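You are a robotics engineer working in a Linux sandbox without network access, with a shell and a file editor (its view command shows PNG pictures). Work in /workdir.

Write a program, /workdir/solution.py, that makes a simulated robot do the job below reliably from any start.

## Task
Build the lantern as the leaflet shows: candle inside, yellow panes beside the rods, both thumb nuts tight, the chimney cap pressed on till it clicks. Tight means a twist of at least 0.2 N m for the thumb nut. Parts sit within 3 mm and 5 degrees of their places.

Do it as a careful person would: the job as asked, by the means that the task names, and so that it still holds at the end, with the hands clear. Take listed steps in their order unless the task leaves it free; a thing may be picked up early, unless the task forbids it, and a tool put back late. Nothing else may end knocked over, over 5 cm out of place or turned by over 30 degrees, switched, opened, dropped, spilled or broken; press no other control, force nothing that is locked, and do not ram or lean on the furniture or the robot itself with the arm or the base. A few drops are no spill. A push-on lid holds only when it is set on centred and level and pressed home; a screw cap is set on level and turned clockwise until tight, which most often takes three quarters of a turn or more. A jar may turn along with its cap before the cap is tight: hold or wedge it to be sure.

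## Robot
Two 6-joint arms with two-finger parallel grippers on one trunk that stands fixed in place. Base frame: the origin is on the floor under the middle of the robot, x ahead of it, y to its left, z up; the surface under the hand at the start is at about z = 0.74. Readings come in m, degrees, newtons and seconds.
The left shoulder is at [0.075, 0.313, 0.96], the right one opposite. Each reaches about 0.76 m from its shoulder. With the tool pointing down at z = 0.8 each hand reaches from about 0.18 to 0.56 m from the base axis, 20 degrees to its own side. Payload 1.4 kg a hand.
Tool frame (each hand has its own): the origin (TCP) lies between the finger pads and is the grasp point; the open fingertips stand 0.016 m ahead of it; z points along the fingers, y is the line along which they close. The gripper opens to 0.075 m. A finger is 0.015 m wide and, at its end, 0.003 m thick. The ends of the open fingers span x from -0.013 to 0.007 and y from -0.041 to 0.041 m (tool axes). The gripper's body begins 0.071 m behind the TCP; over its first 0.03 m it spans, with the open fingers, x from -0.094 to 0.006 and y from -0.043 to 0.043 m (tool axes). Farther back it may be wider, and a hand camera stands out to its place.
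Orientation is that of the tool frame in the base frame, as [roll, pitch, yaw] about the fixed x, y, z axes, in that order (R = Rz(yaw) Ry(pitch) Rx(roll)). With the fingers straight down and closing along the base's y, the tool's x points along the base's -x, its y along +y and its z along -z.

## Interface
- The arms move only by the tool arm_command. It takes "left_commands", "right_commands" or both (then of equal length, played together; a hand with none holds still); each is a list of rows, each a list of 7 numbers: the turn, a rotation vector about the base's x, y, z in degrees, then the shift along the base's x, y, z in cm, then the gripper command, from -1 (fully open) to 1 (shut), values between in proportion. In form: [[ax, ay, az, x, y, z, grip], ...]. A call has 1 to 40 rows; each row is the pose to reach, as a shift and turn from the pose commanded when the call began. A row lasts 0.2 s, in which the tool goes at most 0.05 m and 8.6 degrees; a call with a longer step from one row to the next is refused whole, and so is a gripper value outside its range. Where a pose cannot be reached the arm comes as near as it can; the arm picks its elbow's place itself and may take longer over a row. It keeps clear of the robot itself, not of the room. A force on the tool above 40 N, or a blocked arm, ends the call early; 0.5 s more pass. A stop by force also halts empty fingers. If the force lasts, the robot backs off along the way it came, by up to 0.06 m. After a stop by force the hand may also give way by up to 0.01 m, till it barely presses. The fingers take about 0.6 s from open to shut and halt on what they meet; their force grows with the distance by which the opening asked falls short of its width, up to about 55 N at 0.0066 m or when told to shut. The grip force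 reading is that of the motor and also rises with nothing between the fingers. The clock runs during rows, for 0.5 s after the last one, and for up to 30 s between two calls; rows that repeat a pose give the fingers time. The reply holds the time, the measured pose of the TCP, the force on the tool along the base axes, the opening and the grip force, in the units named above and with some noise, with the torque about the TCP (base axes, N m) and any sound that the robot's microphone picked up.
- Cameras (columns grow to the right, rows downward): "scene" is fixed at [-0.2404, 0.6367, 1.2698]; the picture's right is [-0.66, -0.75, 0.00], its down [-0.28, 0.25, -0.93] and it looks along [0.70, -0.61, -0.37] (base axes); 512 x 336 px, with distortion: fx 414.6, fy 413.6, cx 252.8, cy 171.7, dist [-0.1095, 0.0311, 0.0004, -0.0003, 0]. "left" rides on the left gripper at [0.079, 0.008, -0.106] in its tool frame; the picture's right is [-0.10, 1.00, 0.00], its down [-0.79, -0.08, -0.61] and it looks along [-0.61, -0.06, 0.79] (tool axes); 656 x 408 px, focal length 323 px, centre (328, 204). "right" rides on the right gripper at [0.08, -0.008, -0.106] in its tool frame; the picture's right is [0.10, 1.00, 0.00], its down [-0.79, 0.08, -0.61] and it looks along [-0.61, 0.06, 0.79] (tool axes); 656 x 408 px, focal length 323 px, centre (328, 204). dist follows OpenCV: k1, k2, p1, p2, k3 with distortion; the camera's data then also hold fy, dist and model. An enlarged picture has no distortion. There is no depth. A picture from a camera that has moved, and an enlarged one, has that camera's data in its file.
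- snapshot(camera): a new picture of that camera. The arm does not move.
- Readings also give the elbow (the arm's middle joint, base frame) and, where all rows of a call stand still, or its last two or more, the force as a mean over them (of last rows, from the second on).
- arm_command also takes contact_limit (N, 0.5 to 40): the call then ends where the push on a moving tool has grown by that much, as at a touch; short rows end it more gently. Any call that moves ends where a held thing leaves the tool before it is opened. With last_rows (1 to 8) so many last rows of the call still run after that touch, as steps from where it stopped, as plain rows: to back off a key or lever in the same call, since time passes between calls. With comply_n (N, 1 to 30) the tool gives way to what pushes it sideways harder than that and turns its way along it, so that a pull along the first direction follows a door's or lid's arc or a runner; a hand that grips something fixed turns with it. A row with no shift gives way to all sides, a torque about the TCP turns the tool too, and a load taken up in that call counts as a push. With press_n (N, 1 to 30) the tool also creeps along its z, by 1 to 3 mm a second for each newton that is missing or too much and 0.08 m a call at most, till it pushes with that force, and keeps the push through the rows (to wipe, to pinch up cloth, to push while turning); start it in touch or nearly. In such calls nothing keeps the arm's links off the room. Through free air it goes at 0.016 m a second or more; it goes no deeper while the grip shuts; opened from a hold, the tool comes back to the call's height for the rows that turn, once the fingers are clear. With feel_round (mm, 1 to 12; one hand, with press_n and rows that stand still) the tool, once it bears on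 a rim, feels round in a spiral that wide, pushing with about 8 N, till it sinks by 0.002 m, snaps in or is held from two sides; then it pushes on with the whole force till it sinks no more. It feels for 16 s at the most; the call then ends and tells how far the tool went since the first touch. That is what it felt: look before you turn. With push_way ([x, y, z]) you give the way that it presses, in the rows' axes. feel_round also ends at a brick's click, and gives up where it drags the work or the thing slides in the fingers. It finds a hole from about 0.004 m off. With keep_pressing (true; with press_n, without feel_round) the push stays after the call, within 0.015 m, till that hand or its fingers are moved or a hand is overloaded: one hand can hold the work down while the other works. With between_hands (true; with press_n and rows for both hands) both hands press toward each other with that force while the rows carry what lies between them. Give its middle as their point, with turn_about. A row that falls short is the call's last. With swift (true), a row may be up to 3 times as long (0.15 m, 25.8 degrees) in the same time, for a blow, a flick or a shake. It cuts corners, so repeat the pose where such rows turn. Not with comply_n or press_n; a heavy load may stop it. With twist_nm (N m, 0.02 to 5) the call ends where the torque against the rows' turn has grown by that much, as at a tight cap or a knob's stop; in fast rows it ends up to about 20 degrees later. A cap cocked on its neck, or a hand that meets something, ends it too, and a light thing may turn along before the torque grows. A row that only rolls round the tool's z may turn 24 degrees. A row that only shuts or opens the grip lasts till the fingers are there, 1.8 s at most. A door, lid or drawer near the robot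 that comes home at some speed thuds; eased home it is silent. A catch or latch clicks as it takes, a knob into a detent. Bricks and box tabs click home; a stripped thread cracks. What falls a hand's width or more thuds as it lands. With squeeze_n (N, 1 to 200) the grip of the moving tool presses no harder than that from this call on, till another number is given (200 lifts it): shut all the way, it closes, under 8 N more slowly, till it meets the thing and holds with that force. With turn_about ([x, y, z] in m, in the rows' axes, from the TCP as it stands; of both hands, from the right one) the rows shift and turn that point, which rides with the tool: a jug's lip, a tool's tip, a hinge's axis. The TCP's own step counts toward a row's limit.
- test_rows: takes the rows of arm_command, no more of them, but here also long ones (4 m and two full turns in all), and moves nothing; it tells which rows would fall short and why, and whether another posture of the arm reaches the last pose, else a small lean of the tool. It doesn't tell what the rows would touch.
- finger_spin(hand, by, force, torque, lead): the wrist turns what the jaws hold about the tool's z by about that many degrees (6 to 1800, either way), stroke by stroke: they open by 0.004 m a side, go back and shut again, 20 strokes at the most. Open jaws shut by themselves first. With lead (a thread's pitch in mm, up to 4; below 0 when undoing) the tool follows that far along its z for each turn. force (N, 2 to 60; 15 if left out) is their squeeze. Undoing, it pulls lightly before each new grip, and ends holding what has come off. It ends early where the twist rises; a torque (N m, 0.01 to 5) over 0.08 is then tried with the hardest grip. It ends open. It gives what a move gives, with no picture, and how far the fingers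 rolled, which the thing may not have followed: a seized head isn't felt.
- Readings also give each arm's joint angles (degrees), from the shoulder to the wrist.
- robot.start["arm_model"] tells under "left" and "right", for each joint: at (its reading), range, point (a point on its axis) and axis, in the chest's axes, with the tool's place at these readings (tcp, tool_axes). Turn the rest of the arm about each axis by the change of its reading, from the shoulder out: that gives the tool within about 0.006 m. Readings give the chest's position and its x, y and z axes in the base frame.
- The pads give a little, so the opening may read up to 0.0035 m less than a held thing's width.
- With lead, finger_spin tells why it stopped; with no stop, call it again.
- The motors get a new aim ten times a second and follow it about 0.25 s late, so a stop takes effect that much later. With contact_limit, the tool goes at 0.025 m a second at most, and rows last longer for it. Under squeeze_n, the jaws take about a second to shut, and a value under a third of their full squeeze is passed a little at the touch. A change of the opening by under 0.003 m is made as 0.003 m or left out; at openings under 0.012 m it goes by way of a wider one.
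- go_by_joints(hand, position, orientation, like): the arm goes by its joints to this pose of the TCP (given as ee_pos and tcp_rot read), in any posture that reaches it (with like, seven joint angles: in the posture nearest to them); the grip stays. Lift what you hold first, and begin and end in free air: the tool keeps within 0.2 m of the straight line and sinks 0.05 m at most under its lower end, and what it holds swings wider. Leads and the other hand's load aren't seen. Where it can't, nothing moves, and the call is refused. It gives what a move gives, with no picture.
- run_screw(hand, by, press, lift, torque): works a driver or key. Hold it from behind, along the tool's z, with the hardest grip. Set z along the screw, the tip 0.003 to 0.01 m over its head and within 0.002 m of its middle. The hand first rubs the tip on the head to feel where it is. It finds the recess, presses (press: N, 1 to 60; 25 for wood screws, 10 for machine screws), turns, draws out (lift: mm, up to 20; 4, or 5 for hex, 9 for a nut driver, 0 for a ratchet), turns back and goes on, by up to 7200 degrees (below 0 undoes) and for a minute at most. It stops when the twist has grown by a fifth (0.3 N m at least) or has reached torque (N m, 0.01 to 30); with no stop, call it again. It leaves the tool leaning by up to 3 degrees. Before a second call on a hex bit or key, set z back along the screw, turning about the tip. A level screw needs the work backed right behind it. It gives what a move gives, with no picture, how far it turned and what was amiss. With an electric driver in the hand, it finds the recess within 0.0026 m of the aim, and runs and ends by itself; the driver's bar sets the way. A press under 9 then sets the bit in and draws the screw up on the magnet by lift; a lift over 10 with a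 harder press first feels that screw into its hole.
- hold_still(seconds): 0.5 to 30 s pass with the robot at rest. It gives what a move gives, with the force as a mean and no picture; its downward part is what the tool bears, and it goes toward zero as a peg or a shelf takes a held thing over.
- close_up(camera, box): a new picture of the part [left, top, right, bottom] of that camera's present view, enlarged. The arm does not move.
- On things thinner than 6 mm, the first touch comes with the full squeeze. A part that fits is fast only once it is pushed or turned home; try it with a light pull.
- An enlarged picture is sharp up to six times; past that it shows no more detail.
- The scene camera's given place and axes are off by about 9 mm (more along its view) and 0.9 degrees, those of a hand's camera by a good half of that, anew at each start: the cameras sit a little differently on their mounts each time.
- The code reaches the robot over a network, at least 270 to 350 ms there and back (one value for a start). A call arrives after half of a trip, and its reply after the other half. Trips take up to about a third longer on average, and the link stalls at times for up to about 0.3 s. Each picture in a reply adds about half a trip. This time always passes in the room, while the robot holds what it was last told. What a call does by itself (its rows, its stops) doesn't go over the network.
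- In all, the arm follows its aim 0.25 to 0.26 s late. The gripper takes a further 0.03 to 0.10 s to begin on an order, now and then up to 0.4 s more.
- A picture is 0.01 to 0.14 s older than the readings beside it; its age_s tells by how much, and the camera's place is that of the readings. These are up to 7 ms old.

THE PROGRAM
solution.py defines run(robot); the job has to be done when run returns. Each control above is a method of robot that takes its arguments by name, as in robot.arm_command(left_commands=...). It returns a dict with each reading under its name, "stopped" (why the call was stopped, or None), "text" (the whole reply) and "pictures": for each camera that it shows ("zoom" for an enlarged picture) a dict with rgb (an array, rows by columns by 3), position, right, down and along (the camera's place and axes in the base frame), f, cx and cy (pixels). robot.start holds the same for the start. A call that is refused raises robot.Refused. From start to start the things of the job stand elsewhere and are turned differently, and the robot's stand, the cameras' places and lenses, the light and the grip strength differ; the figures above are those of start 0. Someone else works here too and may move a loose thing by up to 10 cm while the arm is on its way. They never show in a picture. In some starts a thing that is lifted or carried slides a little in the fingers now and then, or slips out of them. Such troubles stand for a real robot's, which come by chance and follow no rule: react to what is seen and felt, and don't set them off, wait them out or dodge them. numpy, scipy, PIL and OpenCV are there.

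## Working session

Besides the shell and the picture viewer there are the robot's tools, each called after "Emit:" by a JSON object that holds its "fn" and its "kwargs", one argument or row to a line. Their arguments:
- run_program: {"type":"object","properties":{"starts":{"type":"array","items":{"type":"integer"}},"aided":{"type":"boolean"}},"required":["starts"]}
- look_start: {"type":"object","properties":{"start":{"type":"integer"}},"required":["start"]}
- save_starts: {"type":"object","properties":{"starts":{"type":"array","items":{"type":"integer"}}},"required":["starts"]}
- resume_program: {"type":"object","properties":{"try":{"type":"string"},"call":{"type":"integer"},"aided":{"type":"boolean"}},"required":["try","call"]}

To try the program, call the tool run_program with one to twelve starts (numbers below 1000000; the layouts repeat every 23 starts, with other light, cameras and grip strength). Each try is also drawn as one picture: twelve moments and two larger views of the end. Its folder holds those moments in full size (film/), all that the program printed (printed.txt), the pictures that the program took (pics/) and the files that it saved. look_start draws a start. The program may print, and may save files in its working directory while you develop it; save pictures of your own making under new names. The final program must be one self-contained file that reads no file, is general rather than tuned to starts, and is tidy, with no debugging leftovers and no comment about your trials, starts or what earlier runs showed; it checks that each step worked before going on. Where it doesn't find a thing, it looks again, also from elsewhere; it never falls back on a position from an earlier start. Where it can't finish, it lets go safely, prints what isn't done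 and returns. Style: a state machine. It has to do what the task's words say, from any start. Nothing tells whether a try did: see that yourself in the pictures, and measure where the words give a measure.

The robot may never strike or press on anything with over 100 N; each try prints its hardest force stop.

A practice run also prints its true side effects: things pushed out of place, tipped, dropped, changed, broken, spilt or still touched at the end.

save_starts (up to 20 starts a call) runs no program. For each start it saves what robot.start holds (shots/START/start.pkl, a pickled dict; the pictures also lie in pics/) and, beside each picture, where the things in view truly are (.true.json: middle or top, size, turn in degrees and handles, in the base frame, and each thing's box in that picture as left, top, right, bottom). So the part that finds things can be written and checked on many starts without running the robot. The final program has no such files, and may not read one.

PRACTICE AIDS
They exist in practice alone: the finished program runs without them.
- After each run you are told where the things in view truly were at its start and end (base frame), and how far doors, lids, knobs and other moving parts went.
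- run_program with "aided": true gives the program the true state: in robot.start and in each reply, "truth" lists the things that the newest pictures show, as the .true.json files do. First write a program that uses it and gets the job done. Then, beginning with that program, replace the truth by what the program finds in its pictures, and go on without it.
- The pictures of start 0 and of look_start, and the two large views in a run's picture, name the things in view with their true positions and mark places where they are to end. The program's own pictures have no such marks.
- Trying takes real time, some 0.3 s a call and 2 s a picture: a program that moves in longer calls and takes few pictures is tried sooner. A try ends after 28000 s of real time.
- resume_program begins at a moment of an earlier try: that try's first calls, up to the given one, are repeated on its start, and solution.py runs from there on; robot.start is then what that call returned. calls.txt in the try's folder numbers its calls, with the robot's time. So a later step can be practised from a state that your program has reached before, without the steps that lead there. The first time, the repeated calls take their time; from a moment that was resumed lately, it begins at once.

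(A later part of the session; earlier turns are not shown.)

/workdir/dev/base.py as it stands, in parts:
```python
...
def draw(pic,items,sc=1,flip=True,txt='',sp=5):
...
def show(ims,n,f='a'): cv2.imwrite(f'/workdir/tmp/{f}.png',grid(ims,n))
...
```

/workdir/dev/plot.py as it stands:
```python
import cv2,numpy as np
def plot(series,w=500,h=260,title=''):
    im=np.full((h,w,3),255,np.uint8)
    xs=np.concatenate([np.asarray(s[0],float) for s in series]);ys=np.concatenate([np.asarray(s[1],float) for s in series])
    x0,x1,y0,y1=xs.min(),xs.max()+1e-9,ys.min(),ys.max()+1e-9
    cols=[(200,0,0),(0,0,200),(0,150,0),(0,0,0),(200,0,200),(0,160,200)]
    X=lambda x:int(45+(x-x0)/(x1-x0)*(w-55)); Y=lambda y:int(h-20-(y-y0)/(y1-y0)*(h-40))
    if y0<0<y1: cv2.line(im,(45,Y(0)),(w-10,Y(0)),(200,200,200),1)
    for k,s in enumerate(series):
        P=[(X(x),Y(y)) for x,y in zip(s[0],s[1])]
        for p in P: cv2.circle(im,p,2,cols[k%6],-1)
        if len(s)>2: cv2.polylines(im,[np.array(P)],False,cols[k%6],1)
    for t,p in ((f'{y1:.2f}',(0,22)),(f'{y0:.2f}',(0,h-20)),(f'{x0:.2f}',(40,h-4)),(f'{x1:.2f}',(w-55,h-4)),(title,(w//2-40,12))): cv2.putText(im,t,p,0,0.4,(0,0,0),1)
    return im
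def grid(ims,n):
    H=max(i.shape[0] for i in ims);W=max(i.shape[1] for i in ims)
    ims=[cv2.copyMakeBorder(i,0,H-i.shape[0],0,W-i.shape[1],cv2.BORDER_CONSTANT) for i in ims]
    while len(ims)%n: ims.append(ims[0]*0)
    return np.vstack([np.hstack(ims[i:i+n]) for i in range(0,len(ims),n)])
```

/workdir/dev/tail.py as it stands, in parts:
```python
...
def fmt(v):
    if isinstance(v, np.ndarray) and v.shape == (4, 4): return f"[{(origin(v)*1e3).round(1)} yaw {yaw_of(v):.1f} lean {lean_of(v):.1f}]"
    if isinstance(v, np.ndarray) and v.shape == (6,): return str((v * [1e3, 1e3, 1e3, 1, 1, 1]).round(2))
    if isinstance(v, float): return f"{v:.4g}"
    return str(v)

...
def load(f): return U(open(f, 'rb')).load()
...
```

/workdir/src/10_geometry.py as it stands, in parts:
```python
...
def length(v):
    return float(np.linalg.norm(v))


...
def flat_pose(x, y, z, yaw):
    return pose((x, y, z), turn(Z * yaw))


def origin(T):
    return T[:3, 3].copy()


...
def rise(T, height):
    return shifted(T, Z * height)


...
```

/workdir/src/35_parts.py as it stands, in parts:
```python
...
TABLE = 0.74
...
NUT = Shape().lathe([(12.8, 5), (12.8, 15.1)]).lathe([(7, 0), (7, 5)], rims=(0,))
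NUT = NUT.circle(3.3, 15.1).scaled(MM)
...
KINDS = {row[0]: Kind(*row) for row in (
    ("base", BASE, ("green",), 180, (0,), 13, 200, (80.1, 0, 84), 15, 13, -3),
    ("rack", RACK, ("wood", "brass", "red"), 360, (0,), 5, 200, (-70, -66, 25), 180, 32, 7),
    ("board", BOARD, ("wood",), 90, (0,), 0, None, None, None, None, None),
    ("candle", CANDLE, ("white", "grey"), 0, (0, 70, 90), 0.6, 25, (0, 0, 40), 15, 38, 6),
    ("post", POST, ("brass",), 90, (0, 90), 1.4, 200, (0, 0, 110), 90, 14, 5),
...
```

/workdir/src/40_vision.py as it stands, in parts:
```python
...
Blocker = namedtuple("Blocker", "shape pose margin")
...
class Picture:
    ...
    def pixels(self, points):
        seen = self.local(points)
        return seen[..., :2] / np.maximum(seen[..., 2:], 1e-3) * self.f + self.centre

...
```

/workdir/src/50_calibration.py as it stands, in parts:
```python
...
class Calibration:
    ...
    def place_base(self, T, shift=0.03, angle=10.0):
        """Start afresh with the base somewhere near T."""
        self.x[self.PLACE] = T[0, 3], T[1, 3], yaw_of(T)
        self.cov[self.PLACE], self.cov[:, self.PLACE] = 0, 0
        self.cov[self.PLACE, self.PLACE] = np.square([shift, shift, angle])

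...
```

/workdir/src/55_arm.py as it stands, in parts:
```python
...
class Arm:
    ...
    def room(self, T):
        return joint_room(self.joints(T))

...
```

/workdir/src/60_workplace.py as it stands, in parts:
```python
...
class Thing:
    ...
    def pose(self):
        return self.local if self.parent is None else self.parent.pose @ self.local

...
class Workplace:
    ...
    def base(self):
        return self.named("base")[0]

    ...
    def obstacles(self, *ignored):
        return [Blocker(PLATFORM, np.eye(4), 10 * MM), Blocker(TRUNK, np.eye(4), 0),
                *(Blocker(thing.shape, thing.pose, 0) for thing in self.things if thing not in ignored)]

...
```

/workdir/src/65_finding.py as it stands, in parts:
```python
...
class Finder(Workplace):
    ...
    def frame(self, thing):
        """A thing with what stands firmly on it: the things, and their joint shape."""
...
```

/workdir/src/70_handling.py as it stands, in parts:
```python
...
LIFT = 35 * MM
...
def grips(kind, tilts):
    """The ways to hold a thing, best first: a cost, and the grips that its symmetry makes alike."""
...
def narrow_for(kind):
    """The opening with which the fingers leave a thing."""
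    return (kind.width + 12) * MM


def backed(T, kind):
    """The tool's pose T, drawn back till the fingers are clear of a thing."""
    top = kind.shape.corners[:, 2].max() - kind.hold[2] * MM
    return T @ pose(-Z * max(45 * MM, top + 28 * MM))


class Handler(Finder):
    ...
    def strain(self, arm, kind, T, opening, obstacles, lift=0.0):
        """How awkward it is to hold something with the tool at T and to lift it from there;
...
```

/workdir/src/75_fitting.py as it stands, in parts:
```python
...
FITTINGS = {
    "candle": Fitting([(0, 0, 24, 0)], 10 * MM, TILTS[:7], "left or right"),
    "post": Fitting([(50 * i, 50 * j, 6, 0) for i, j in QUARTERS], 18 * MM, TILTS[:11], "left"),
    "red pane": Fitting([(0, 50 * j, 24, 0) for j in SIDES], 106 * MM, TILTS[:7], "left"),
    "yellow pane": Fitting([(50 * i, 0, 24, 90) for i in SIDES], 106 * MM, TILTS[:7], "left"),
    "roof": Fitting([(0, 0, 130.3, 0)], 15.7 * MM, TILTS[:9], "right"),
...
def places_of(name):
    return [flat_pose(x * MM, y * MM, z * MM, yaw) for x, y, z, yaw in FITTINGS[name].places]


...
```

View /workdir/tmp/a.png

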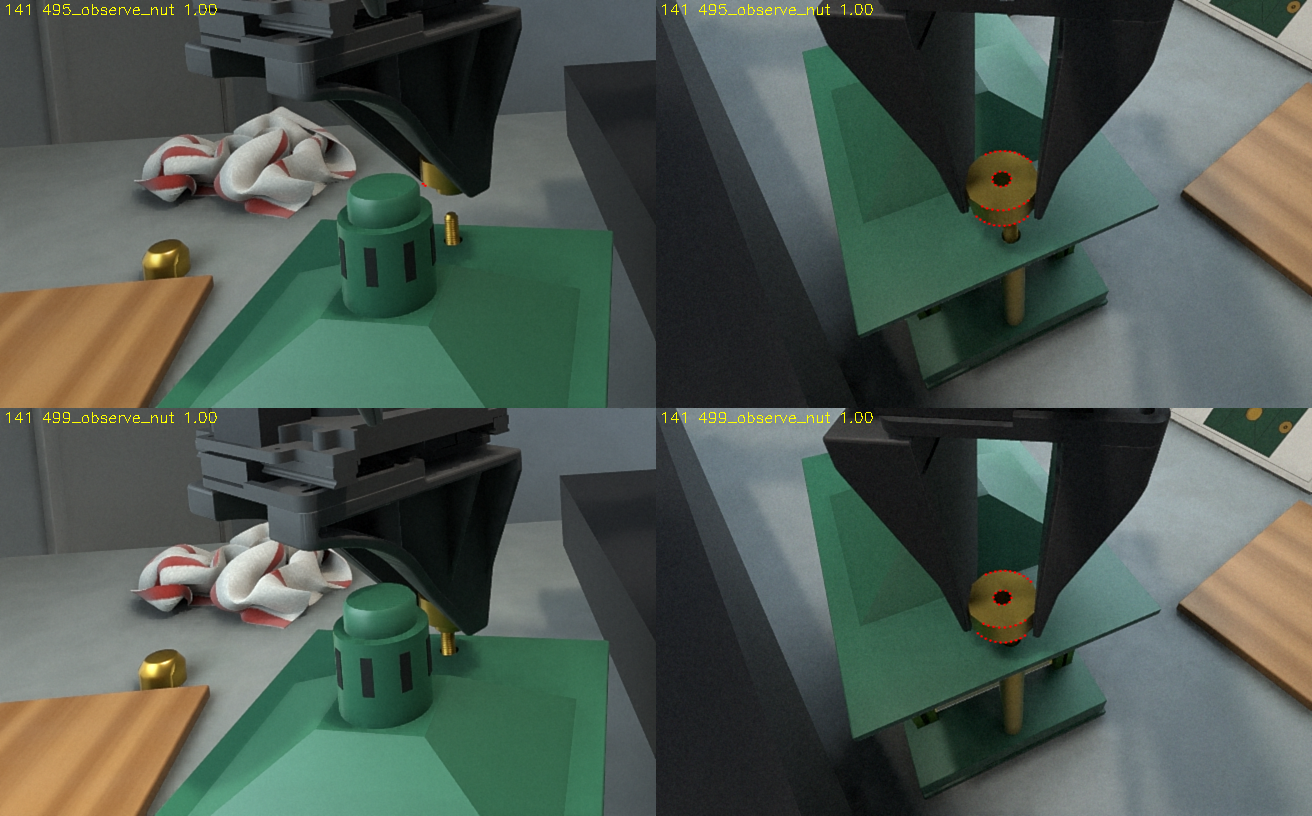

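```bash
cd /workdir/dev; cat > p2.py <<'E'
from base import *
j=load('/workdir/runs/034_start141/ck/491.pkl')
things,shape=j.frame(j.base)
print([ (t.kind.name,fmt(t.local)) for t in things if t.kind.name=='roof'])
ims=[]
for f in ('495_observe_nut','499_observe_nut'):
    label,ps,sh,fit,more,tr=load(f'/workdir/runs/034_start141/dbg/{f}.pkl')
    an=load(f'/workdir/runs/034_start141/dbg/{f[:3]}_anchor.pkl')
    B=an[4][1][0] if isinstance(an[4][1],tuple) else an[4][1].v[0] if hasattr(an[4][1],'v') else j.base.pose
    for p in ps:
        sc=4
        im=draw(p,[(shape,j.base.pose),(NUT,fit.pose)],sc,flip=False,sp=2)
        u=(p.pixels(origin(fit.pose)-Z*.008)*sc).astype(int)
        ims.append(im[max(0,u[1]-230):u[1]+230,max(0,u[0]-330):u[0]+330][::-1,::-1].copy())
print(fmt(j.base.pose))
show(ims,2)
E
python3 p2.py; grep 'anchor' ../runs/034_start141/trace.txt | awk '$1>=470 && $1<=510' | cut -c1-160; cat ../src/50_calibration.py
```

```text
[('roof', '[[ -0.8  -1.3 130.3] yaw 0.1 lean 0.0]')]
[[280.6 -18.  740. ] yaw 76.7 lean 0.0]
478 t1111 anchor share 0.89 n 1001 [[281.8 -17.7 739.4] yaw 76.7 lean 0.6] [ 1.02 -0.17 -0.56 -0.54 -0.13 -0.06] 
481 t1124 anchor share 0.79 n 840 [[282.  -18.1 738.8] yaw 76.7 lean 0.4] [ 0.52 -1.36 -1.16 -0.35 -0.1   0.03] 
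494 t1177 anchor share 0.93 n 479 [[278.1 -18.3 739.3] yaw 76.7 lean 0.3] [-0.82  2.43 -0.69  0.24 -0.1  -0.05] 
495 t1177 anchor share 0.84 n 517 [[281.9 -17.9 740.5] yaw 76.9 lean 0.5] [ 0.69 -1.29  0.46 -0.51 -0.16  0.21] 
498 t1191 anchor share 0.92 n 447 [[279.9 -18.5 739.9] yaw 76.7 lean 0.1] [-0.22  0.48 -0.12  0.07 -0.1  -0.07] 
499 t1191 anchor share 0.86 n 518 [[281.2 -18.  739.7] yaw 76.8 lean 0.5] [ 0.59 -0.71 -0.31 -0.46 -0.11 -0.01] 
503 t1207 anchor share 0.94 n 443 [[279.9 -18.5 739.9] yaw 76.7 lean 0.1] [-0.12  0.29 -0.05  0.07 -0.08 -0.03] 
504 t1207 anchor share 0.87 n 519 [[280.7 -18.3 739.7] yaw 76.7 lean 0.4] [ 0.39 -0.42 -0.33 -0.39 -0.08 -0.02] 
508 t1222 anchor share 0.94 n 438 [[280.1 -18.6 739.9] yaw 76.7 lean 0.1] [-0.05  0.06 -0.11  0.06 -0.07  0.  ] 
509 t1222 anchor share 0.85 n 518 [[281.5 -19.1 739.6] yaw 76.6 lean 0.3] [-0.13 -1.41 -0.38 -0.28 -0.05 -0.18] 
# ---------------------------------------------------------------- self-calibration


class Calibration:
    """A Kalman filter that learns from pictures of the fingers and of the lantern's base
    where each tool and camera truly is for given readings, and where the base stands."""

    OFFSET, FLEX, LOCAL, ROOT, MOUNT = (np.arange(6) + 6 * k for k in range(5))
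    FIRST, PLACE = {"left": 0, "right": 30}, np.arange(60, 63)
    MEAN = np.r_[np.zeros(6), 0, 1.2, -1, 8, 13, 3, np.zeros(10), -1.1, np.zeros(7)]
    LOCAL_DOUBT = vec(0.06, 0.1, 0.1, 0.15, 0.15, 0.15)
    DOUBT = np.r_[0.15, 0.8, 0.8, 2.5, 2, 2, 0.1, 1, 2, 4, 3, 6, LOCAL_DOUBT,
                  12 * MM, 2 * MM, 3 * MM, 0.1, 0.4, 0.3, 4 * MM, 3 * MM, 5 * MM, 0.35, 0.35, 0.35]
    BACKLASH = vec(0.12, 0.04, 0.04, 0.05, 0.05, 0.05)
    HAND_CENTRE = vec(-0.04, 0, -0.12)

    def __init__(self, given_mounts):
        self.given_mounts = given_mounts
        self.x = np.r_[self.MEAN, self.MEAN, 0, 0, 0]
        self.cov = np.diag(np.r_[self.DOUBT, self.DOUBT, 0, 0, 0] ** 2)
        self.last_seen = {hand: np.zeros(6) for hand in ROOTS}

    def part(self, hand, which):
        return self.x[self.FIRST[hand] + which]

    def nearness(self, hand, q):
        """How much of the error seen in the last picture is still there in this posture."""
        return math.exp(-np.abs(q - self.last_seen[hand]).max() / 40)

    def levers(self, hand, q):
        return joint_torques(hand, q, -Z, self.HAND_CENTRE)

    def true_joints(self, hand, q):
        return (q + self.part(hand, self.OFFSET) + self.part(hand, self.FLEX) * self.levers(hand, q)
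                + self.part(hand, self.LOCAL) * self.nearness(hand, q))

    def root_error(self, hand):
        return nudged(pose(ROOTS[hand]), self.part(hand, self.ROOT)) @ pose(-ROOTS[hand])

    def tool(self, hand, q):
        return self.root_error(hand) @ forward(hand, self.true_joints(hand, q))

    def joints(self, hand, T):
        """The readings at which the tool truly has the pose T."""
        wanted = q = backward(hand, inverse(self.root_error(hand)) @ T)
        for _ in range(2):
            q = wanted - (self.true_joints(hand, q) - q)
        return q

    def mount(self, hand):
        return nudged(self.given_mounts[hand], self.part(hand, self.MOUNT))

    def camera(self, hand, q):
        return self.tool(hand, q) @ self.mount(hand)

    @property
    def pose(self):
        """Where the base stands."""
        x, y, yaw = self.x[self.PLACE]
        return flat_pose(x, y, TABLE, yaw)

    def place_base(self, T, shift=0.03, angle=10.0):
        """Start afresh with the base somewhere near T."""
        self.x[self.PLACE] = T[0, 3], T[1, 3], yaw_of(T)
        self.cov[self.PLACE], self.cov[:, self.PLACE] = 0, 0
        self.cov[self.PLACE, self.PLACE] = np.square([shift, shift, angle])

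    def learn(self, model, noise):
        """An iterated update; model gives the residual and its rates for the present state."""
        start = self.x.copy()
        for _ in range(3):
            residual, H = model()
            gain = self.cov @ H.T @ np.linalg.inv(H @ self.cov @ H.T + noise)
            self.x = start + gain @ (residual + H @ (self.x - start))
        rest = np.eye(len(start)) - gain @ H
        self.cov = rest @ self.cov @ rest.T + gain @ noise @ gain.T

    def see_fingers(self, hand, seen, info):
        """seen is the tool's pose in its camera's frame."""
        def model():
            mount, H = self.mount(hand), np.zeros((6, len(self.x)))
            H[:, self.FIRST[hand] + self.MOUNT] = -frame_rates(mount, np.eye(4))
            return step_between(inverse(mount), seen), H
        self.learn(model, covariance(info) + spread(0.2 * MM, 0.2))

    def rates(self, hand, q, T):
        """How the pose at which a camera sees T, taken to ride on the base, changes with the
        state; and the covariance that backlash adds."""
        first, H = self.FIRST[hand], np.zeros((6, len(self.x)))
        _, points, axes = chain(hand, self.true_joints(hand, q))
        joints = -turn_rates(points, axes, T)
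        H[:, first + self.OFFSET] = joints
        H[:, first + self.FLEX] = joints * self.levers(hand, q)
        H[:, first + self.LOCAL] = joints * self.nearness(hand, q)
        H[:, first + self.ROOT] = -frame_rates(pose(ROOTS[hand]), T)
        H[:, first + self.MOUNT] = -frame_rates(self.camera(hand, q), T)
        H[:, self.PLACE] = frame_rates(pose(origin(self.pose)), T)[:, [0, 1, 5]]
        return H, joints * self.BACKLASH ** 2 @ joints.T

    def doubt(self, hand, q, T):
        """The covariance of the pose at which a camera will see T."""
        H, backlash = self.rates(hand, q, T)
        return 2 * (H @ self.cov @ H.T + backlash) + spread(1 * MM, 0.25)

    def see_base(self, hand, q, seen, info):
        """seen is the base's pose in the camera's frame."""
        def model():
            residual = step_between(self.pose, self.camera(hand, q) @ seen)
            return residual, self.rates(hand, q, self.pose)[0]
        local, kept = self.FIRST[hand] + self.LOCAL, self.nearness(hand, q)
        self.x[local] *= kept
        self.cov[local] *= kept
        self.cov[:, local] *= kept
        self.cov[local, local] += (1 - kept ** 2) * self.LOCAL_DOUBT ** 2
        self.cov[self.PLACE, self.PLACE] += np.square([0.1 * MM, 0.1 * MM, 0.05])
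        self.last_seen[hand] = q
        H, backlash = self.rates(hand, q, self.pose)
        noise = covariance(info) + backlash + spread(0.25 * MM, 0.06)
        residual = model()[0]
        surprise = residual @ np.linalg.solve(H @ self.cov @ H.T + noise, residual)
        self.learn(model, noise * max(1, surprise / 12) ** 2)
        return surprise  #DBG


def covariance(info):
    return np.linalg.inv(info + np.linalg.inv(spread(0.05, 20)))


def turn_rates(points, axes, T):
    """The step of T for one degree about each of the axes, which pass through the points."""
    shifts = np.radians(np.cross(axes, origin(T) - points))
    return np.hstack([shifts @ T[:3, :3], axes @ T[:3, :3]]).T


def frame_rates(frame, T):
    """The step of T when it rides on a frame that makes a unit step."""
    axes = frame[:3, :3].T
    shifts = np.vstack([(axes @ T[:3, :3]).T, np.zeros((3, 3))])
    return np.hstack([shifts, turn_rates(np.tile(origin(frame), (3, 1)), axes, T)])
```

View /workdir/tmp/a.png

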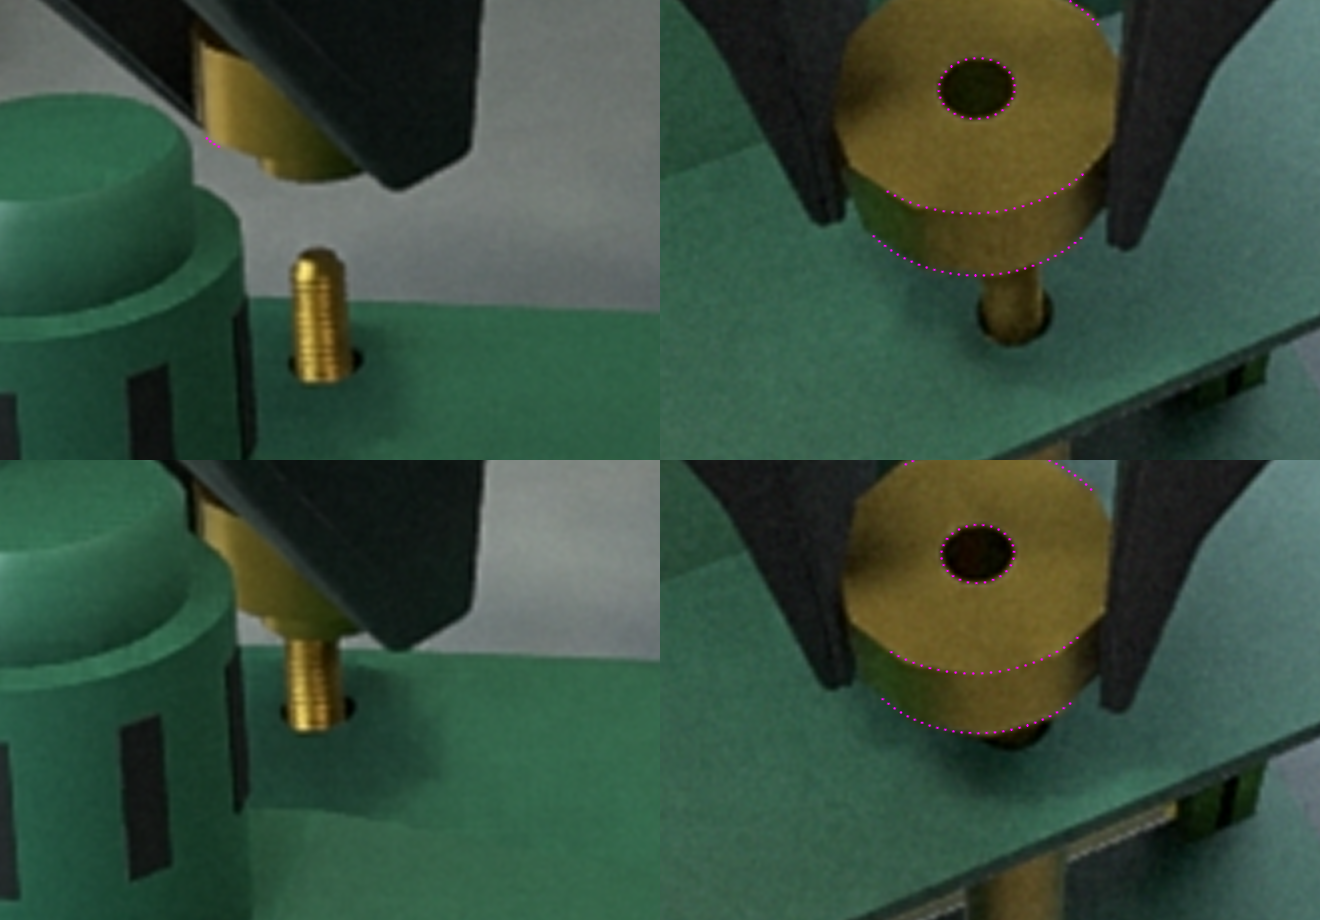

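```bash
cd /workdir; for r in runs/03[34]_start*; do echo == $r; grep 'observe roof' $r/trace.txt | tail -1 | cut -c1-170;  grep 'observe nut\|observe cap\|tighten' $r/trace.txt | head -9 | sed 's/\[\[.*vs truth/ /' | cut -c1-100 | tr '\n' ';' | sed 's/observe //g; s/share //g; s/tilt //g'; echo; done
```

```text
== runs/033_start120
356 t877 observe roof share 0.97 n 1088 [[285.2 -22.6 870.4] yaw 102.1 lean 0.1] [ 0.4  -1.13  0.07 -0.03 -0.11  0.18] vs truth [ 0.  -0.4  0.7] tilt 0 
366 t914 nut 0.99 n 70   [-0.2 -0.4  0.1] 1 ;370 t921 nut 0.99 n 60   [-0.2 -0.2 -0.5] 0 ;370 t921/1290/152 ===== tighten ;487 t1219 nut 0.98 n 61   [ 1.4 -0.1  0.1] 0 ;493 t1233 nut 0.98 n 60   [ 0.6 -0.6 -0.5] 1 ;498 t1242 nut 0.98 n 61   [ 0.9 -0.9 -0.5] 0 ;498 t1242/1795/175 ===== tighten ;614 t1518 cap 0.93 n 85   [ 0.5 -0.9  0.9] 3 ;620 t1531 cap 0.94 n 82   [ 0.6 -0.5 -0.3] 1 ;
== runs/033_start122
364 t907 observe roof share 0.92 n 1138 [[284.6 -17.3 870. ] yaw 104.7 lean 0.1] [ 0.49  0.73 -0.28  0.12 -0.03 -0.07] vs truth [0.2 0.3 0.3] tilt 0 
374 t950 nut 0.98 n 64   [ 0.4  0.1 -0.1] 0 ;378 t958 nut 0.99 n 61   [ 0.5  0.3 -0.2] 0 ;383 t967 nut 0.99 n 61   [ 0.1  0.  -0.2] 0 ;383 t967/1352/155 ===== tighten ;492 t1238 nut 1.00 n 47   [ 1.2 -0.8  0.2] 0 ;498 t1251 nut 0.96 n 43   [ 1.   0.2 -0.7] 0 ;498 t1251/1805/177 ===== tighten ;627 t1568 cap 1.00 n 73   [0.  0.4 0.6] 0 ;631 t1576 cap 0.98 n 71   [ 0.4  0.1 -0.1] 1 ;
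== runs/033_start130
333 t770 observe roof share 0.97 n 1056 [[282.2 -21.6 870.1] yaw 76.2 lean 0.3] [ 0.34 -1.31 -0.17  0.25 -0.14  0.13] vs truth [ 0.5 -0.1  0.4] tilt 0 
343 t807 nut 1.00 n 64   [0.4 0.2 0. ] 0 ;349 t828 nut 0.98 n 60   [0.  0.2 0.3] 4 ;354 t842 nut 0.98 n 57   [ 0.6  0.3 -0.2] 0 ;354 t842/1252/165 ===== tighten ;462 t1110 nut 0.98 n 40   [-0.4 -0.7 -0.5] 0 ;467 t1121 nut 0.99 n 35   [ 0.2  0.  -1.2] 0 ;467 t1121/1700/194 ===== tighten ;595 t1416 cap 1.00 n 75   [-0.  -0.7  0.5] 1 ;600 t1425 cap 0.99 n 73   [-0.4 -1.1  0.3] 1 ;
== runs/033_start136

== runs/034_start141
318 t769 observe roof share 0.96 n 1146 [[282.5 -19.9 870.3] yaw 76.8 lean 0.2] [-0.83 -1.28  0.03  0.18 -0.11  0.14] vs truth [ 0.2 -1.2  0.6] tilt 0 
328 t801 nut 0.95 n 74   [ 0.1 -0.4 -0.2] 0 ;332 t809 nut 0.97 n 74   [ 0.9 -0.7 -0.4] 0 ;332 t809/1127/136 ===== tighten ;495 t1177 nut 1.00 n 37   [ 1.8 -1.   0.5] 0 ;499 t1191 nut 1.00 n 35   [ 1.9 -0.6 -0.6] 1 ;504 t1207 nut 1.00 n 35   [ 2.2 -1.2 -0.4] 1 ;509 t1222 nut 1.00 n 35   [ 2.  -0.9 -0.3] 1 ;514 t1236 nut 1.00 n 34   [ 2.1 -0.9 -0.5] 1 ;519 t1250 nut 1.00 n 35   [ 2.1 -0.9 -0.2] 1 ;
== runs/034_start151
333 t808 observe roof share 0.96 n 1113 [[288.8 -25.  870.2] yaw 90.6 lean 0.1] [ 0.02 -0.77 -0.08 -0.01 -0.06 -0.  ] vs truth [-0.2  0.   0.5] tilt 0 
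343 t846 nut 0.98 n 65   [-1.  -0.1  0.4] 0 ;347 t853 nut 1.00 n 65   [-0.2 -0.5 -0.4] 0 ;347 t853/1167/174 ===== tighten ;461 t1143 nut 0.98 n 45   [-0.1 -0.7  0.2] 0 ;467 t1156 nut 1.00 n 42   [-0.8 -0.  -0.2] 0 ;472 t1164 nut 1.00 n 43   [-0.3 -0.4 -0.2] 0 ;477 t1173 nut 0.99 n 42   [-0.4 -0.5 -0.3] 0 ;477 t1173/1628/203 ===== tighten ;591 t1451 cap 0.96 n 88   [-0.3 -1.   0.2] 1 ;
== runs/034_start155
343 t854 observe roof share 0.96 n 1012 [[282.9 -17.8 870.5] yaw 103.2 lean 0.1] [ 0.44 -0.28  0.18  0.07 -0.01 -0.06] vs truth [ 0.2 -0.5  0.8] tilt 0 
353 t892 nut 0.98 n 69   [-0.  -0.7 -0.2] 1 ;358 t902 nut 0.99 n 64   [ 0.  -0.6 -0.2] 0 ;358 t902/1225/168 ===== tighten ;473 t1184 nut 0.99 n 62   [-0.  -0.6 -0.4] 0 ;478 t1196 nut 1.00 n 58   [-0.1 -0.9 -0.7] 0 ;483 t1206 nut 1.00 n 59   [ 0.1 -0.4 -0.3] 1 ;490 t1221 nut 0.99 n 58   [-0.7 -0.6 -0.6] 0 ;490 t1221/1698/202 ===== tighten ;612 t1521 cap 0.97 n 79   [-0.3 -0.8  0.3] 0 ;
== runs/034_start159
358 t854 observe roof share 0.98 n 1039 [[287.1 -21.1 869.8] yaw 86.4 lean 0.3] [ 0.51 -0.35 -0.47  0.22 -0.16 -0.02] vs truth [ 0.5 -0.6  0.1] tilt 0 
385 t943 nut 0.99 n 62   [ 0.3 -0.4  0.3] 1 ;389 t951 nut 0.94 n 63   [ 0.2  0.1 -0.4] 0 ;394 t959 nut 0.95 n 63   [-0.  -0.3 -0.3] 0 ;399 t968 nut 0.97 n 63   [ 0.6 -0.1 -0.3] 0 ;404 t977 nut 0.97 n 61   [ 0.5 -0.1 -0.3] 0 ;410 t988 nut 0.96 n 63   [ 0.2 -0.4 -0.3] 0 ;415 t997 nut 0.99 n 59   [ 0.4 -0.8 -0.4] 0 ;415 t997/1346/176 ===== tighten ;606 t1406 nut 0.99 n 49   [ 0.6 -1.1  0.5] 3 ;
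```

```bash
cd /workdir; cat src/40_vision.py
```

```text
# ---------------------------------------------------------------- pictures

LINEAR = ((np.arange(256) / 255) ** 2.2).astype(np.float32)
EDGE_FLOOR = 0.025
DIRECTIONS = 8
PAD = 64

Blocker = namedtuple("Blocker", "shape pose margin")
Fit = namedtuple("Fit", "pose info share count")


class Picture:
    """A picture of a hand camera; place is the camera's pose and slack how far that may be off."""

    def __init__(self, data, place, slack=1.5 * MM):
        self.rgb = np.ascontiguousarray(np.asarray(data["rgb"])[:, :, :3])
        self.f = float(data["f"])
        self.centre = vec(data["cx"] - 0.5, data["cy"] - 0.5)
        self.size = vec(*self.rgb.shape[1::-1])
        self.place, self.slack, self.blockers = place, slack, []
        self.clear = np.ones(self.rgb.shape[:2], np.uint8)
        self.fields = {}
        r, g, b = cv2.split(cv2.GaussianBlur(cv2.LUT(self.rgb, LINEAR), (0, 0), 0.8))
        self.tones = cv2.merge([(r + g + b) / 3, 1.2 * (r - g), 0.7 * ((r + g) / 2 - b)])
        self.brightness = cv2.GaussianBlur(self.tones[:, :, 0], (0, 0), 1.0) + 0.02

    @property
    def eye(self):
        return self.place[:3, 3]

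    def local(self, points):
        return (np.asarray(points, float) - self.eye) @ self.place[:3, :3]

    def pixels(self, points):
        seen = self.local(points)
        return seen[..., :2] / np.maximum(seen[..., 2:], 1e-3) * self.f + self.centre

    def rays(self, pixels):
        flat = (np.asarray(pixels, float) - self.centre) / self.f
        return np.concatenate([flat, np.ones_like(flat[..., :1])], axis=-1) @ self.place[:3, :3].T

    def at_height(self, pixels, z):
        rays = self.rays(pixels)
        return self.eye + rays * (z - self.eye[2]) / np.minimum(rays[..., 2:], -1e-3)

    def outline(self, shape, T):
        """The pixels that a shape covers."""
        mask = np.zeros_like(self.clear)
        for corners, _ in shape.solids:
            pixels = self.pixels(apply(T, corners)).clip(-2e4, 2e4)
            cv2.fillConvexPoly(mask, cv2.convexHull(pixels.round().astype(np.int32)), 1)
        return mask

    def mask_out(self, shape, T, margin):
        gap = cv2.distanceTransform(1 - self.outline(shape, T), cv2.DIST_L2, 3)
        self.clear[gap < margin] = 0

    def shows(self, pixels):
        inside = ((pixels > 3) & (pixels < self.size - 4)).all(-1)
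        u, v = np.where(inside[:, None], pixels, 0).round().astype(int).T
        return inside & (self.clear[v, u] > 0)

    def edges_near(self, pixels, normals, reach, keep=3):
        """Offsets and strengths of the strongest edges along each normal."""
        pitch = max(0.5, reach / 24)
        offsets = np.arange(-reach - pitch, reach + 1.5 * pitch, pitch)
        along = normals[:, None, ::-1] * (1, -1)
        line = pixels[:, None] + normals[:, None] * offsets[:, None]
        profile = sum(sample(self.tones, line + k * along) for k in (-1.5, 0, 1.5)) / 3
        change = np.linalg.norm(np.gradient(profile, pitch, axis=1), axis=2)
        before, here, after = change[:, :-2], change[:, 1:-1], change[:, 2:]
        strength = here / sample(self.brightness, line[:, 1:-1])
        peak = (here > before) & (here >= after) & (strength > EDGE_FLOOR)
        peak &= strength > 0.2 * strength.max(1, keepdims=True)
        bend = np.minimum(before - 2 * here + after, -1e-9)
        place = offsets[1:-1] + 0.5 * pitch * (before - after) / bend
        best = np.argsort(-strength * peak, axis=1)[:, :keep]
        return (np.take_along_axis(np.where(peak, place, 1e6), best, 1),
                np.take_along_axis(strength, best, 1))

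    @cached_property
    def colours(self):
        """A mask for each material's colour."""
        r, g, b = cv2.split(np.log(cv2.GaussianBlur(self.rgb, (0, 0), 0.8).astype(np.float32) + 6))
        red, yellow = r - g + 0.03, g - b - 0.02
        brass = (yellow - np.maximum(red, 0) > 0.25) & (red > -0.2)
        grey = (np.abs(red - 0.02) < 0.17) & (np.abs(yellow - 0.05) < 0.17)
        weight = (grey & (self.clear > 0)).astype(np.float32)
        window = (int(self.f / 4),) * 2
        table = cv2.blur(g * weight, window) / (cv2.blur(weight, window) + 1e-6)
        return {"green": (red < -0.17) & (yellow > 0.03),
                "brass": brass,
                "wood": (red > 0.14) & (yellow > 0.12) & ~brass & (red - yellow < 0.2),
                "red": (red > 0.4) & (red - yellow > 0.3),
                "grey": grey,
                "white": grey & (g > table + 0.14)}

    def redness(self, points):
        colours = sample(self.rgb, self.pixels(points)[None])[0] + 6.0
        return float(np.median(np.log(colours[:, 0] / colours[:, 1])))

    def unclaimed(self):
        """The pixels that neither the fingers nor any known thing may cover."""
        claimed = sum((self.outline(other.shape, other.pose) for other in self.blockers), 1 - self.clear)
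        return cv2.dilate(claimed, np.ones((9, 9), np.uint8)) == 0

    def coloured(self, shape, T, colours, within):
        """The share of a shape's pixels within a mask that have one of the colours."""
        inside = (self.outline(shape, T) > 0) & within
        fitting = np.any([self.colours[colour][inside] for colour in colours], axis=0)
        return fitting.sum() / (inside.sum() + 10)

    @cached_property
    def edges(self):
        """Strength (0 to 1) and direction of the edge at each pixel."""
        gx = cv2.Sobel(self.tones, cv2.CV_32F, 1, 0, scale=1 / 8)
        gy = cv2.Sobel(self.tones, cv2.CV_32F, 0, 1, scale=1 / 8)
        xx, yy, xy = (np.einsum("ijk,ijk->ij", a, b) for a, b in ((gx, gx), (gy, gy), (gx, gy)))
        strength = np.sqrt(xx + yy) / self.brightness
        strength = np.clip((strength - EDGE_FLOOR) / (3 * EDGE_FLOOR), 0, 1) * self.clear
        return strength, np.arctan2(2 * xy, xx - yy)

    def field(self, scale):
        """For each direction a shrunken map that is high on its edges and zero on average."""
        if scale not in self.fields:
            strength, doubled = self.edges
            maps = []
            for k in range(DIRECTIONS):
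                m = strength * np.clip(3 * np.cos(doubled - 2 * np.pi * k / DIRECTIONS) - 1.6, 0, 1)
                if scale > 1:
                    m = cv2.dilate(m, np.ones((scale, scale), np.uint8))
                    m = cv2.resize(m, None, fx=1 / scale, fy=1 / scale, interpolation=cv2.INTER_AREA)
                m = cv2.GaussianBlur(m, (0, 0), 0.7) - 0.7 * cv2.blur(m, (11, 11))
                maps.append(np.pad(m, 2 * PAD))
            self.fields[scale] = np.array(maps, np.float32)
        return self.fields[scale]


def sample(image, pixels):
    return cv2.remap(image, pixels.astype(np.float32), None, cv2.INTER_LINEAR,
                     borderMode=cv2.BORDER_REPLICATE)


def hidden(eye, points, blockers):
    """Which of the points something hides."""
    covered = np.zeros(len(points), bool)
    for other in blockers:
        back = inverse(other.pose)
        covered |= other.shape.hides(apply(back, eye), apply(back, points), other.margin)
    return covered


def facing_edges(picture, shape, T, spacing=6.0):
    """Points and directions (in the shape's frame) of the edges that nothing hides."""
    eye = apply(inverse(T), picture.eye)
    points, ways = shape.samples(eye, spacing * length(shape.middle - eye) / picture.f)
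    beyond = 2 * points - eye if shape.smooth else points
    keep = ~shape.hides(eye, beyond, -0.12 * MM) & (picture.local(apply(T, points))[:, 2] > 0.02)
    keep &= np.abs((ways * unit(points - eye)).sum(1)) < 0.985
    points, ways = points[keep], ways[keep]
    keep = ~hidden(picture.eye, apply(T, points), picture.blockers)
    return points[keep], ways[keep]


def edge_pixels(picture, T, points, ways):
    pixels = picture.pixels(apply(T, points))
    along = unit(picture.pixels(apply(T, points + 1e-4 * ways)) - pixels + 1e-12)
    return pixels, along[:, ::-1] * (1, -1)


def search(picture, shape, guesses, reach, scale=2, keep_height=True):
    """Slide each guessed pose over the picture by up to reach pixels; gives (score, pose) each."""
    span = int(np.clip(reach / scale, 1, PAD))
    windows = sliding_window_view(picture.field(scale), (2 * span + 1,) * 2, axis=(1, 2))
    found = []
    for T in guesses:
        points, ways = facing_edges(picture, shape, T, spacing=3.0 * scale)
        pixels, normals = edge_pixels(picture, T, points, ways)
        near = ((pixels > -span * scale) & (pixels < picture.size + (span - 2) * scale)).all(1)
        if near.sum() < 8:
            found.append((0.0, T))
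            continue
        u, v = ((pixels[near] + 0.5) / scale + 2 * PAD - span).astype(int).T
        k = np.round(np.arctan2(*normals[near].T[::-1]) / np.pi * DIRECTIONS).astype(int)
        scores = windows[k % DIRECTIONS, v, u].sum(0) / len(points)
        row, column = np.unravel_index(scores.argmax(), scores.shape)
        middle = apply(T, shape.middle)
        pixel = picture.pixels(middle) + (vec(column, row) - span) * scale
        if keep_height:
            moved = shifted(T, picture.at_height(pixel, middle[2]) - middle)
        else:
            moved = turned(T, swing(middle - picture.eye, picture.rays(pixel)), picture.eye)
        found.append((float(scores.max()), moved))
    return found


def best_first(found):
    return sorted(found, key=lambda entry: -entry[0])


class EdgeMatch:
    """A shape's edge points paired with the edges that one picture shows near them."""

    def __init__(self, picture, shape, T, reach):
        points, ways = facing_edges(picture, shape, T)
        pixels, normals = edge_pixels(picture, T, points, ways)
        shown = picture.shows(pixels)
        self.picture, self.points, self.normals = picture, points[shown], normals[shown]
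        self.targets = self.strengths = np.zeros((0, 1))
        if shown.any():
            offsets, self.strengths = picture.edges_near(pixels[shown], self.normals, reach)
            self.targets = (pixels * normals).sum(1)[shown, None] + offsets

    def misses(self, T):
        """For each point the distance to the nearest edge, and how clear that edge is."""
        here = (self.picture.pixels(apply(T, self.points)) * self.normals).sum(1)
        gaps = self.targets - here[:, None]
        nearest = np.arange(len(gaps)), np.abs(gaps).argmin(1)
        return gaps[nearest], np.minimum(self.strengths[nearest] / (3 * EDGE_FLOOR), 1)

    def hits(self, T):
        misses, clarity = self.misses(T)
        return clarity * np.clip(2 - np.abs(misses), 0, 1)

    def rates(self, T):
        """Pixels that each point moves along its normal for a unit step of the pose."""
        seen = self.picture.local(apply(T, self.points))
        inward = -(self.normals * seen[:, :2]).sum(1) / seen[:, 2]
        push = np.column_stack([self.normals, inward]) * self.picture.f / seen[:, 2:]
        push = push @ self.picture.place[:3, :3].T @ T[:3, :3]
        return np.hstack([push, np.radians(np.cross(self.points, push))])

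    def equations(self, T, width):
        rates, (misses, clarity) = self.rates(T), self.misses(T)
        weights = clarity / (1 + (misses / width) ** 2) ** 2 / max(width, 1.5) ** 2
        return rates.T @ (rates * weights[:, None]), rates.T @ (weights * misses)


def firmness(picture, shape, T):
    """How firmly a picture binds a pose, given its camera's slack and the doubt in its depth."""
    sight = apply(inverse(T), picture.eye) - shape.middle
    doubt = spread(picture.slack, 0.1 + 100 * picture.slack)
    doubt[:3, :3] += np.outer(sight, sight) * (0.12 * MM / shape.radius) ** 2
    return np.linalg.inv(doubt)


def fit_edges(pictures, shape, T, doubt, starts=None, reaches=(10, 5, 3)):
    """Refine the pose T, whose covariance is doubt, so that the shape's edges meet those in the
    pictures; starts may tell for each picture about where it shows the shape."""
    prior, stiffness = T, np.linalg.inv(doubt)
    firm = [firmness(picture, shape, T) for picture in pictures]
    slips = [step_between(T, start) for start in starts or [T] * len(pictures)]
    for reach in reaches:
        matches = [EdgeMatch(picture, shape, nudged(T, slip), reach)
                   for picture, slip in zip(pictures, slips)]
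        for width in np.geomspace(reach * 0.7, max(0.7, reach * 0.2), 5):
            info, pull, parts = np.zeros((6, 6)), stiffness @ step_between(T, prior), []
            for match, slip, C in zip(matches, slips, firm):
                H, b = match.equations(nudged(T, slip), width)
                give, b = np.linalg.inv(H + C), b + H @ slip
                info, pull = info + C @ give @ H, pull + C @ give @ b
                parts.append((give @ b, give @ H))
            step = np.linalg.solve(info + stiffness, pull)
            T, slips = nudged(T, step), [a - B @ step for a, B in parts]
    hits = np.concatenate([m.hits(nudged(T, slip)) for m, slip in zip(matches, slips)])
    return Fit(T, info, float(hits.sum() / max(len(hits), 1)), len(hits))


def locate(picture, shape, T, doubt, enough=0.88, rounds=3):
    """The best fit of a shape near the pose T, starting from many poses within the doubt."""
    best = fit_edges([picture], shape, T, doubt, reaches=(10, 6, 4, 3))
    steps = np.random.default_rng(0).standard_normal((rounds, 24, 6)) @ np.linalg.cholesky(doubt).T
    middle = apply(T, shape.middle)
    scatter = picture.pixels([apply(nudged(T, step), shape.middle) for step in steps[0]])
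    reach = np.clip(3.2 * (scatter - picture.pixels(middle)).std(0).max(), 8, 150)
    scale = int(np.clip(shape.radius * picture.f / length(middle - picture.eye) / 40, 1, 4))
    for number, batch in enumerate(steps):
        if best.share > enough:
            break
        centre = best.pose if number % 2 else T
        guesses = [nudged(centre, step * (0.5 if number % 2 else 1.3)) for step in batch]
        aim = apply(centre, shape.middle) - picture.eye
        guesses = [turned(G, swing(apply(G, shape.middle) - picture.eye, aim), picture.eye)
                   for G in [centre, *guesses]]
        for _, start in best_first(search(picture, shape, guesses, reach, scale, False))[:3]:
            fit = fit_edges([picture], shape, T, doubt, [start], (3 * scale + 2, 2 * scale + 2, 4, 3))
            best = max(best, fit, key=lambda f: merit(f, T, doubt))
    return best


def lengthwise(pictures, shape, T):
    """The pose T of a long shape, slid along its z axis to where its ends fit best too."""
    def share(P):
        hits = np.concatenate([EdgeMatch(picture, shape, P, 3).hits(P) for picture in pictures])
        return hits.sum() / (len(hits) + 1)
    return max((T @ pose(Z * z * MM) for z in np.arange(-24, 25, 1.5)), key=share)


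def merit(fit, T, doubt):
    """A fit's share, less a little if it is far from what was expected or rests on few edges."""
    step = step_between(T, fit.pose)
    return fit.share - 0.002 * step @ np.linalg.solve(doubt, step) - 3 / (fit.count + 3)
```

```bash
cd /workdir; cat runs/03[34]_start*/trace.txt | grep -v anchor | awk '/===== fetch/{k=$5" "$6; n[k]++} /lowered/{l[k]++} /TROUBLE/{t[k]++} END{for(k in n) print k,n[k],l[k],t[k]}'; cd dev; cat > p1.py <<'E'
from base import *
j=load('/workdir/runs/034_start159/ck/724.pkl')
order=list(FITTINGS)
allthings=list(j.things)
def best(name,place,tilts=None):
    kind=KINDS[name]; f=FITTINGS[name]; target=j.base.pose@place
    j.things=[t for t in allthings if t.kind.name=='base' or t.fitted and order.index(t.kind.name)<=order.index(name) and not (t.kind.name==name and length(origin(t.local)-origin(place))<.02)]
    there=[*j.obstacles(),Blocker(kind.shape,target,0)]
    out=-9
    for a in j.arms:
        if a.hand not in f.hands: continue
        for cost,alike in grips(kind,tilts or f.tilts):
            if cost>=4: continue
            for G in alike:
                T=target@G
                r=min(a.room(P) for P in (T,backed(T,kind),rise(T,f.entry+LIFT/2)))
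                if r>out and (r<3 or j.strain(a,kind,T,narrow_for(kind),there,f.entry+LIFT/2)<99): out=r
    j.things=allthings
    return out
for x,y,yaw in itertools.product((0.265,0.285,0.305),(-0.04,-0.02,0),(72,90,108)):
    j.calibration.place_base(flat_pose(x,y,TABLE,yaw))
    print(x,y,yaw,'  '.join(n[:4]+' '+' '.join('%3.0f'%best(n,p) for p in places_of(n)) for n in order),'cap10 %3.0f'%best('cap',places_of('cap')[0],(0,10)),flush=True)
E
timeout 550 python3 p1.py
```

```text
roof  7 8 
cap  7 8 2
yellow pane 14 14 
red pane 15 18 6
candle  8 10 
nut  15 73 7
post  32 50 
0.265 -0.04 72 cand  34  post  35  27  41  31  red   18  28  yell  13  22  roof  28  nut  16  14  cap   4 cap10  13
0.265 -0.04 90 cand  34  post  36  22  39  26  red   29  24  yell   5  17  roof  28  nut  16  15  cap   4 cap10  13
0.265 -0.04 108 cand  34  post  33  19  37  21  red   36  20  yell   2  10  roof  28  nut  16  16  cap   4 cap10  13
0.265 -0.02 72 cand  35  post  37  23  39  31  red   18  28  yell  16  24  roof  30  nut  16  15  cap   3 cap10  12
0.265 -0.02 90 cand  35  post  36  22  36  27  red   29  26  yell   8  18  roof  30  nut  16  16  cap   3 cap10  12
0.265 -0.02 108 cand  35  post  35  20  35  23  red   36  22  yell   2  11  roof  30  nut  15  17  cap   3 cap10  12
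0.265 0 72 cand  37  post  39  25  38  31  red   18  24  yell  18  25  roof  30  nut  16  16  cap   3 cap10  12
0.265 0 90 cand  37  post  36  23  37  29  red   29  24  yell  11  20  roof  31  nut  16  17  cap   3 cap10  12
0.265 0 108 cand  37  post  37  22  32  24  red   32  23  yell   3  13  roof  31  nut  15  17  cap   3 cap10  12
0.285 -0.04 72 cand  37  post  37  29  38  33  red   14  27  yell  12  22  roof  30  nut  16  14  cap   3 cap10  12
0.285 -0.04 90 cand  37  post  38  25  42  29  red   26  27  yell   4  17  roof  30  nut  16  15  cap   3 cap10  12
0.285 -0.04 108 cand  37  post  35  22  40  24  red   35  24  yell   3  10  roof  30  nut  15  15  cap   3 cap10  12
0.285 -0.02 72 cand  37  post  39  27  38  33  red   15  26  yell  15  23  roof  30  nut  16  15  cap   2 cap10  11
0.285 -0.02 90 cand  37  post  40  24  40  29  red   27  29  yell   7  19  roof  30  nut  15  16  cap   2 cap10  11
0.285 -0.02 108 cand  37  post  37  24  38  26  red   35  25  yell   2  12  roof  30  nut  15  16  cap   2 cap10  11
0.285 0 72 cand  39  post  41  28  40  32  red   16  25  yell  18  25  roof  32  nut  16  15  cap   2 cap10  11
0.285 0 90 cand  39  post  38  26  37  30  red   27  25  yell  11  20  roof  32  nut  15  16  cap   2 cap10  11
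0.285 0 108 cand  39  post  39  25  36  27  red   35  26  yell   3  13  roof  31  nut  14  17  cap   2 cap10  11
0.305 -0.04 72 cand  39  post  39  32  36  34  red   11  25  yell  11  32  roof  30  nut  16  12  cap   2 cap10  11
0.305 -0.04 90 cand  39  post  40  28  42  32  red   24  30  yell   3  17  roof  31  nut  15  14  cap   2 cap10  11
0.305 -0.04 108 cand  39  post  38  26  39  27  red   33  26  yell  -1  10  roof  30  nut  14  14  cap   2 cap10  11
0.305 -0.02 72 cand  39  post  41  30  38  32  red   12  24  yell  14  32  roof  33  nut  16  13  cap   1 cap10  10
0.305 -0.02 90 cand  39  post  42  27  42  33  red   25  32  yell   6  19  roof  32  nut  15  15  cap   1 cap10  10
0.305 -0.02 108 cand  39  post  39  26  40  29  red   33  28  yell   2  12  roof  32  nut  14  15  cap   1 cap10  10
0.305 0 72 cand  40  post  43  30  39  32  red   13  24  yell  17  28  roof  35  nut  15  14  cap   1 cap10   9
0.305 0 90 cand  39  post  43  29  41  30  red   25  28  yell  10  20  roof  33  nut  14  16  cap   1 cap10   9
0.305 0 108 cand  41  post  41  28  39  30  red   34  28  yell   6  14  roof  33  nut  13  16  cap   1 cap10   9
```

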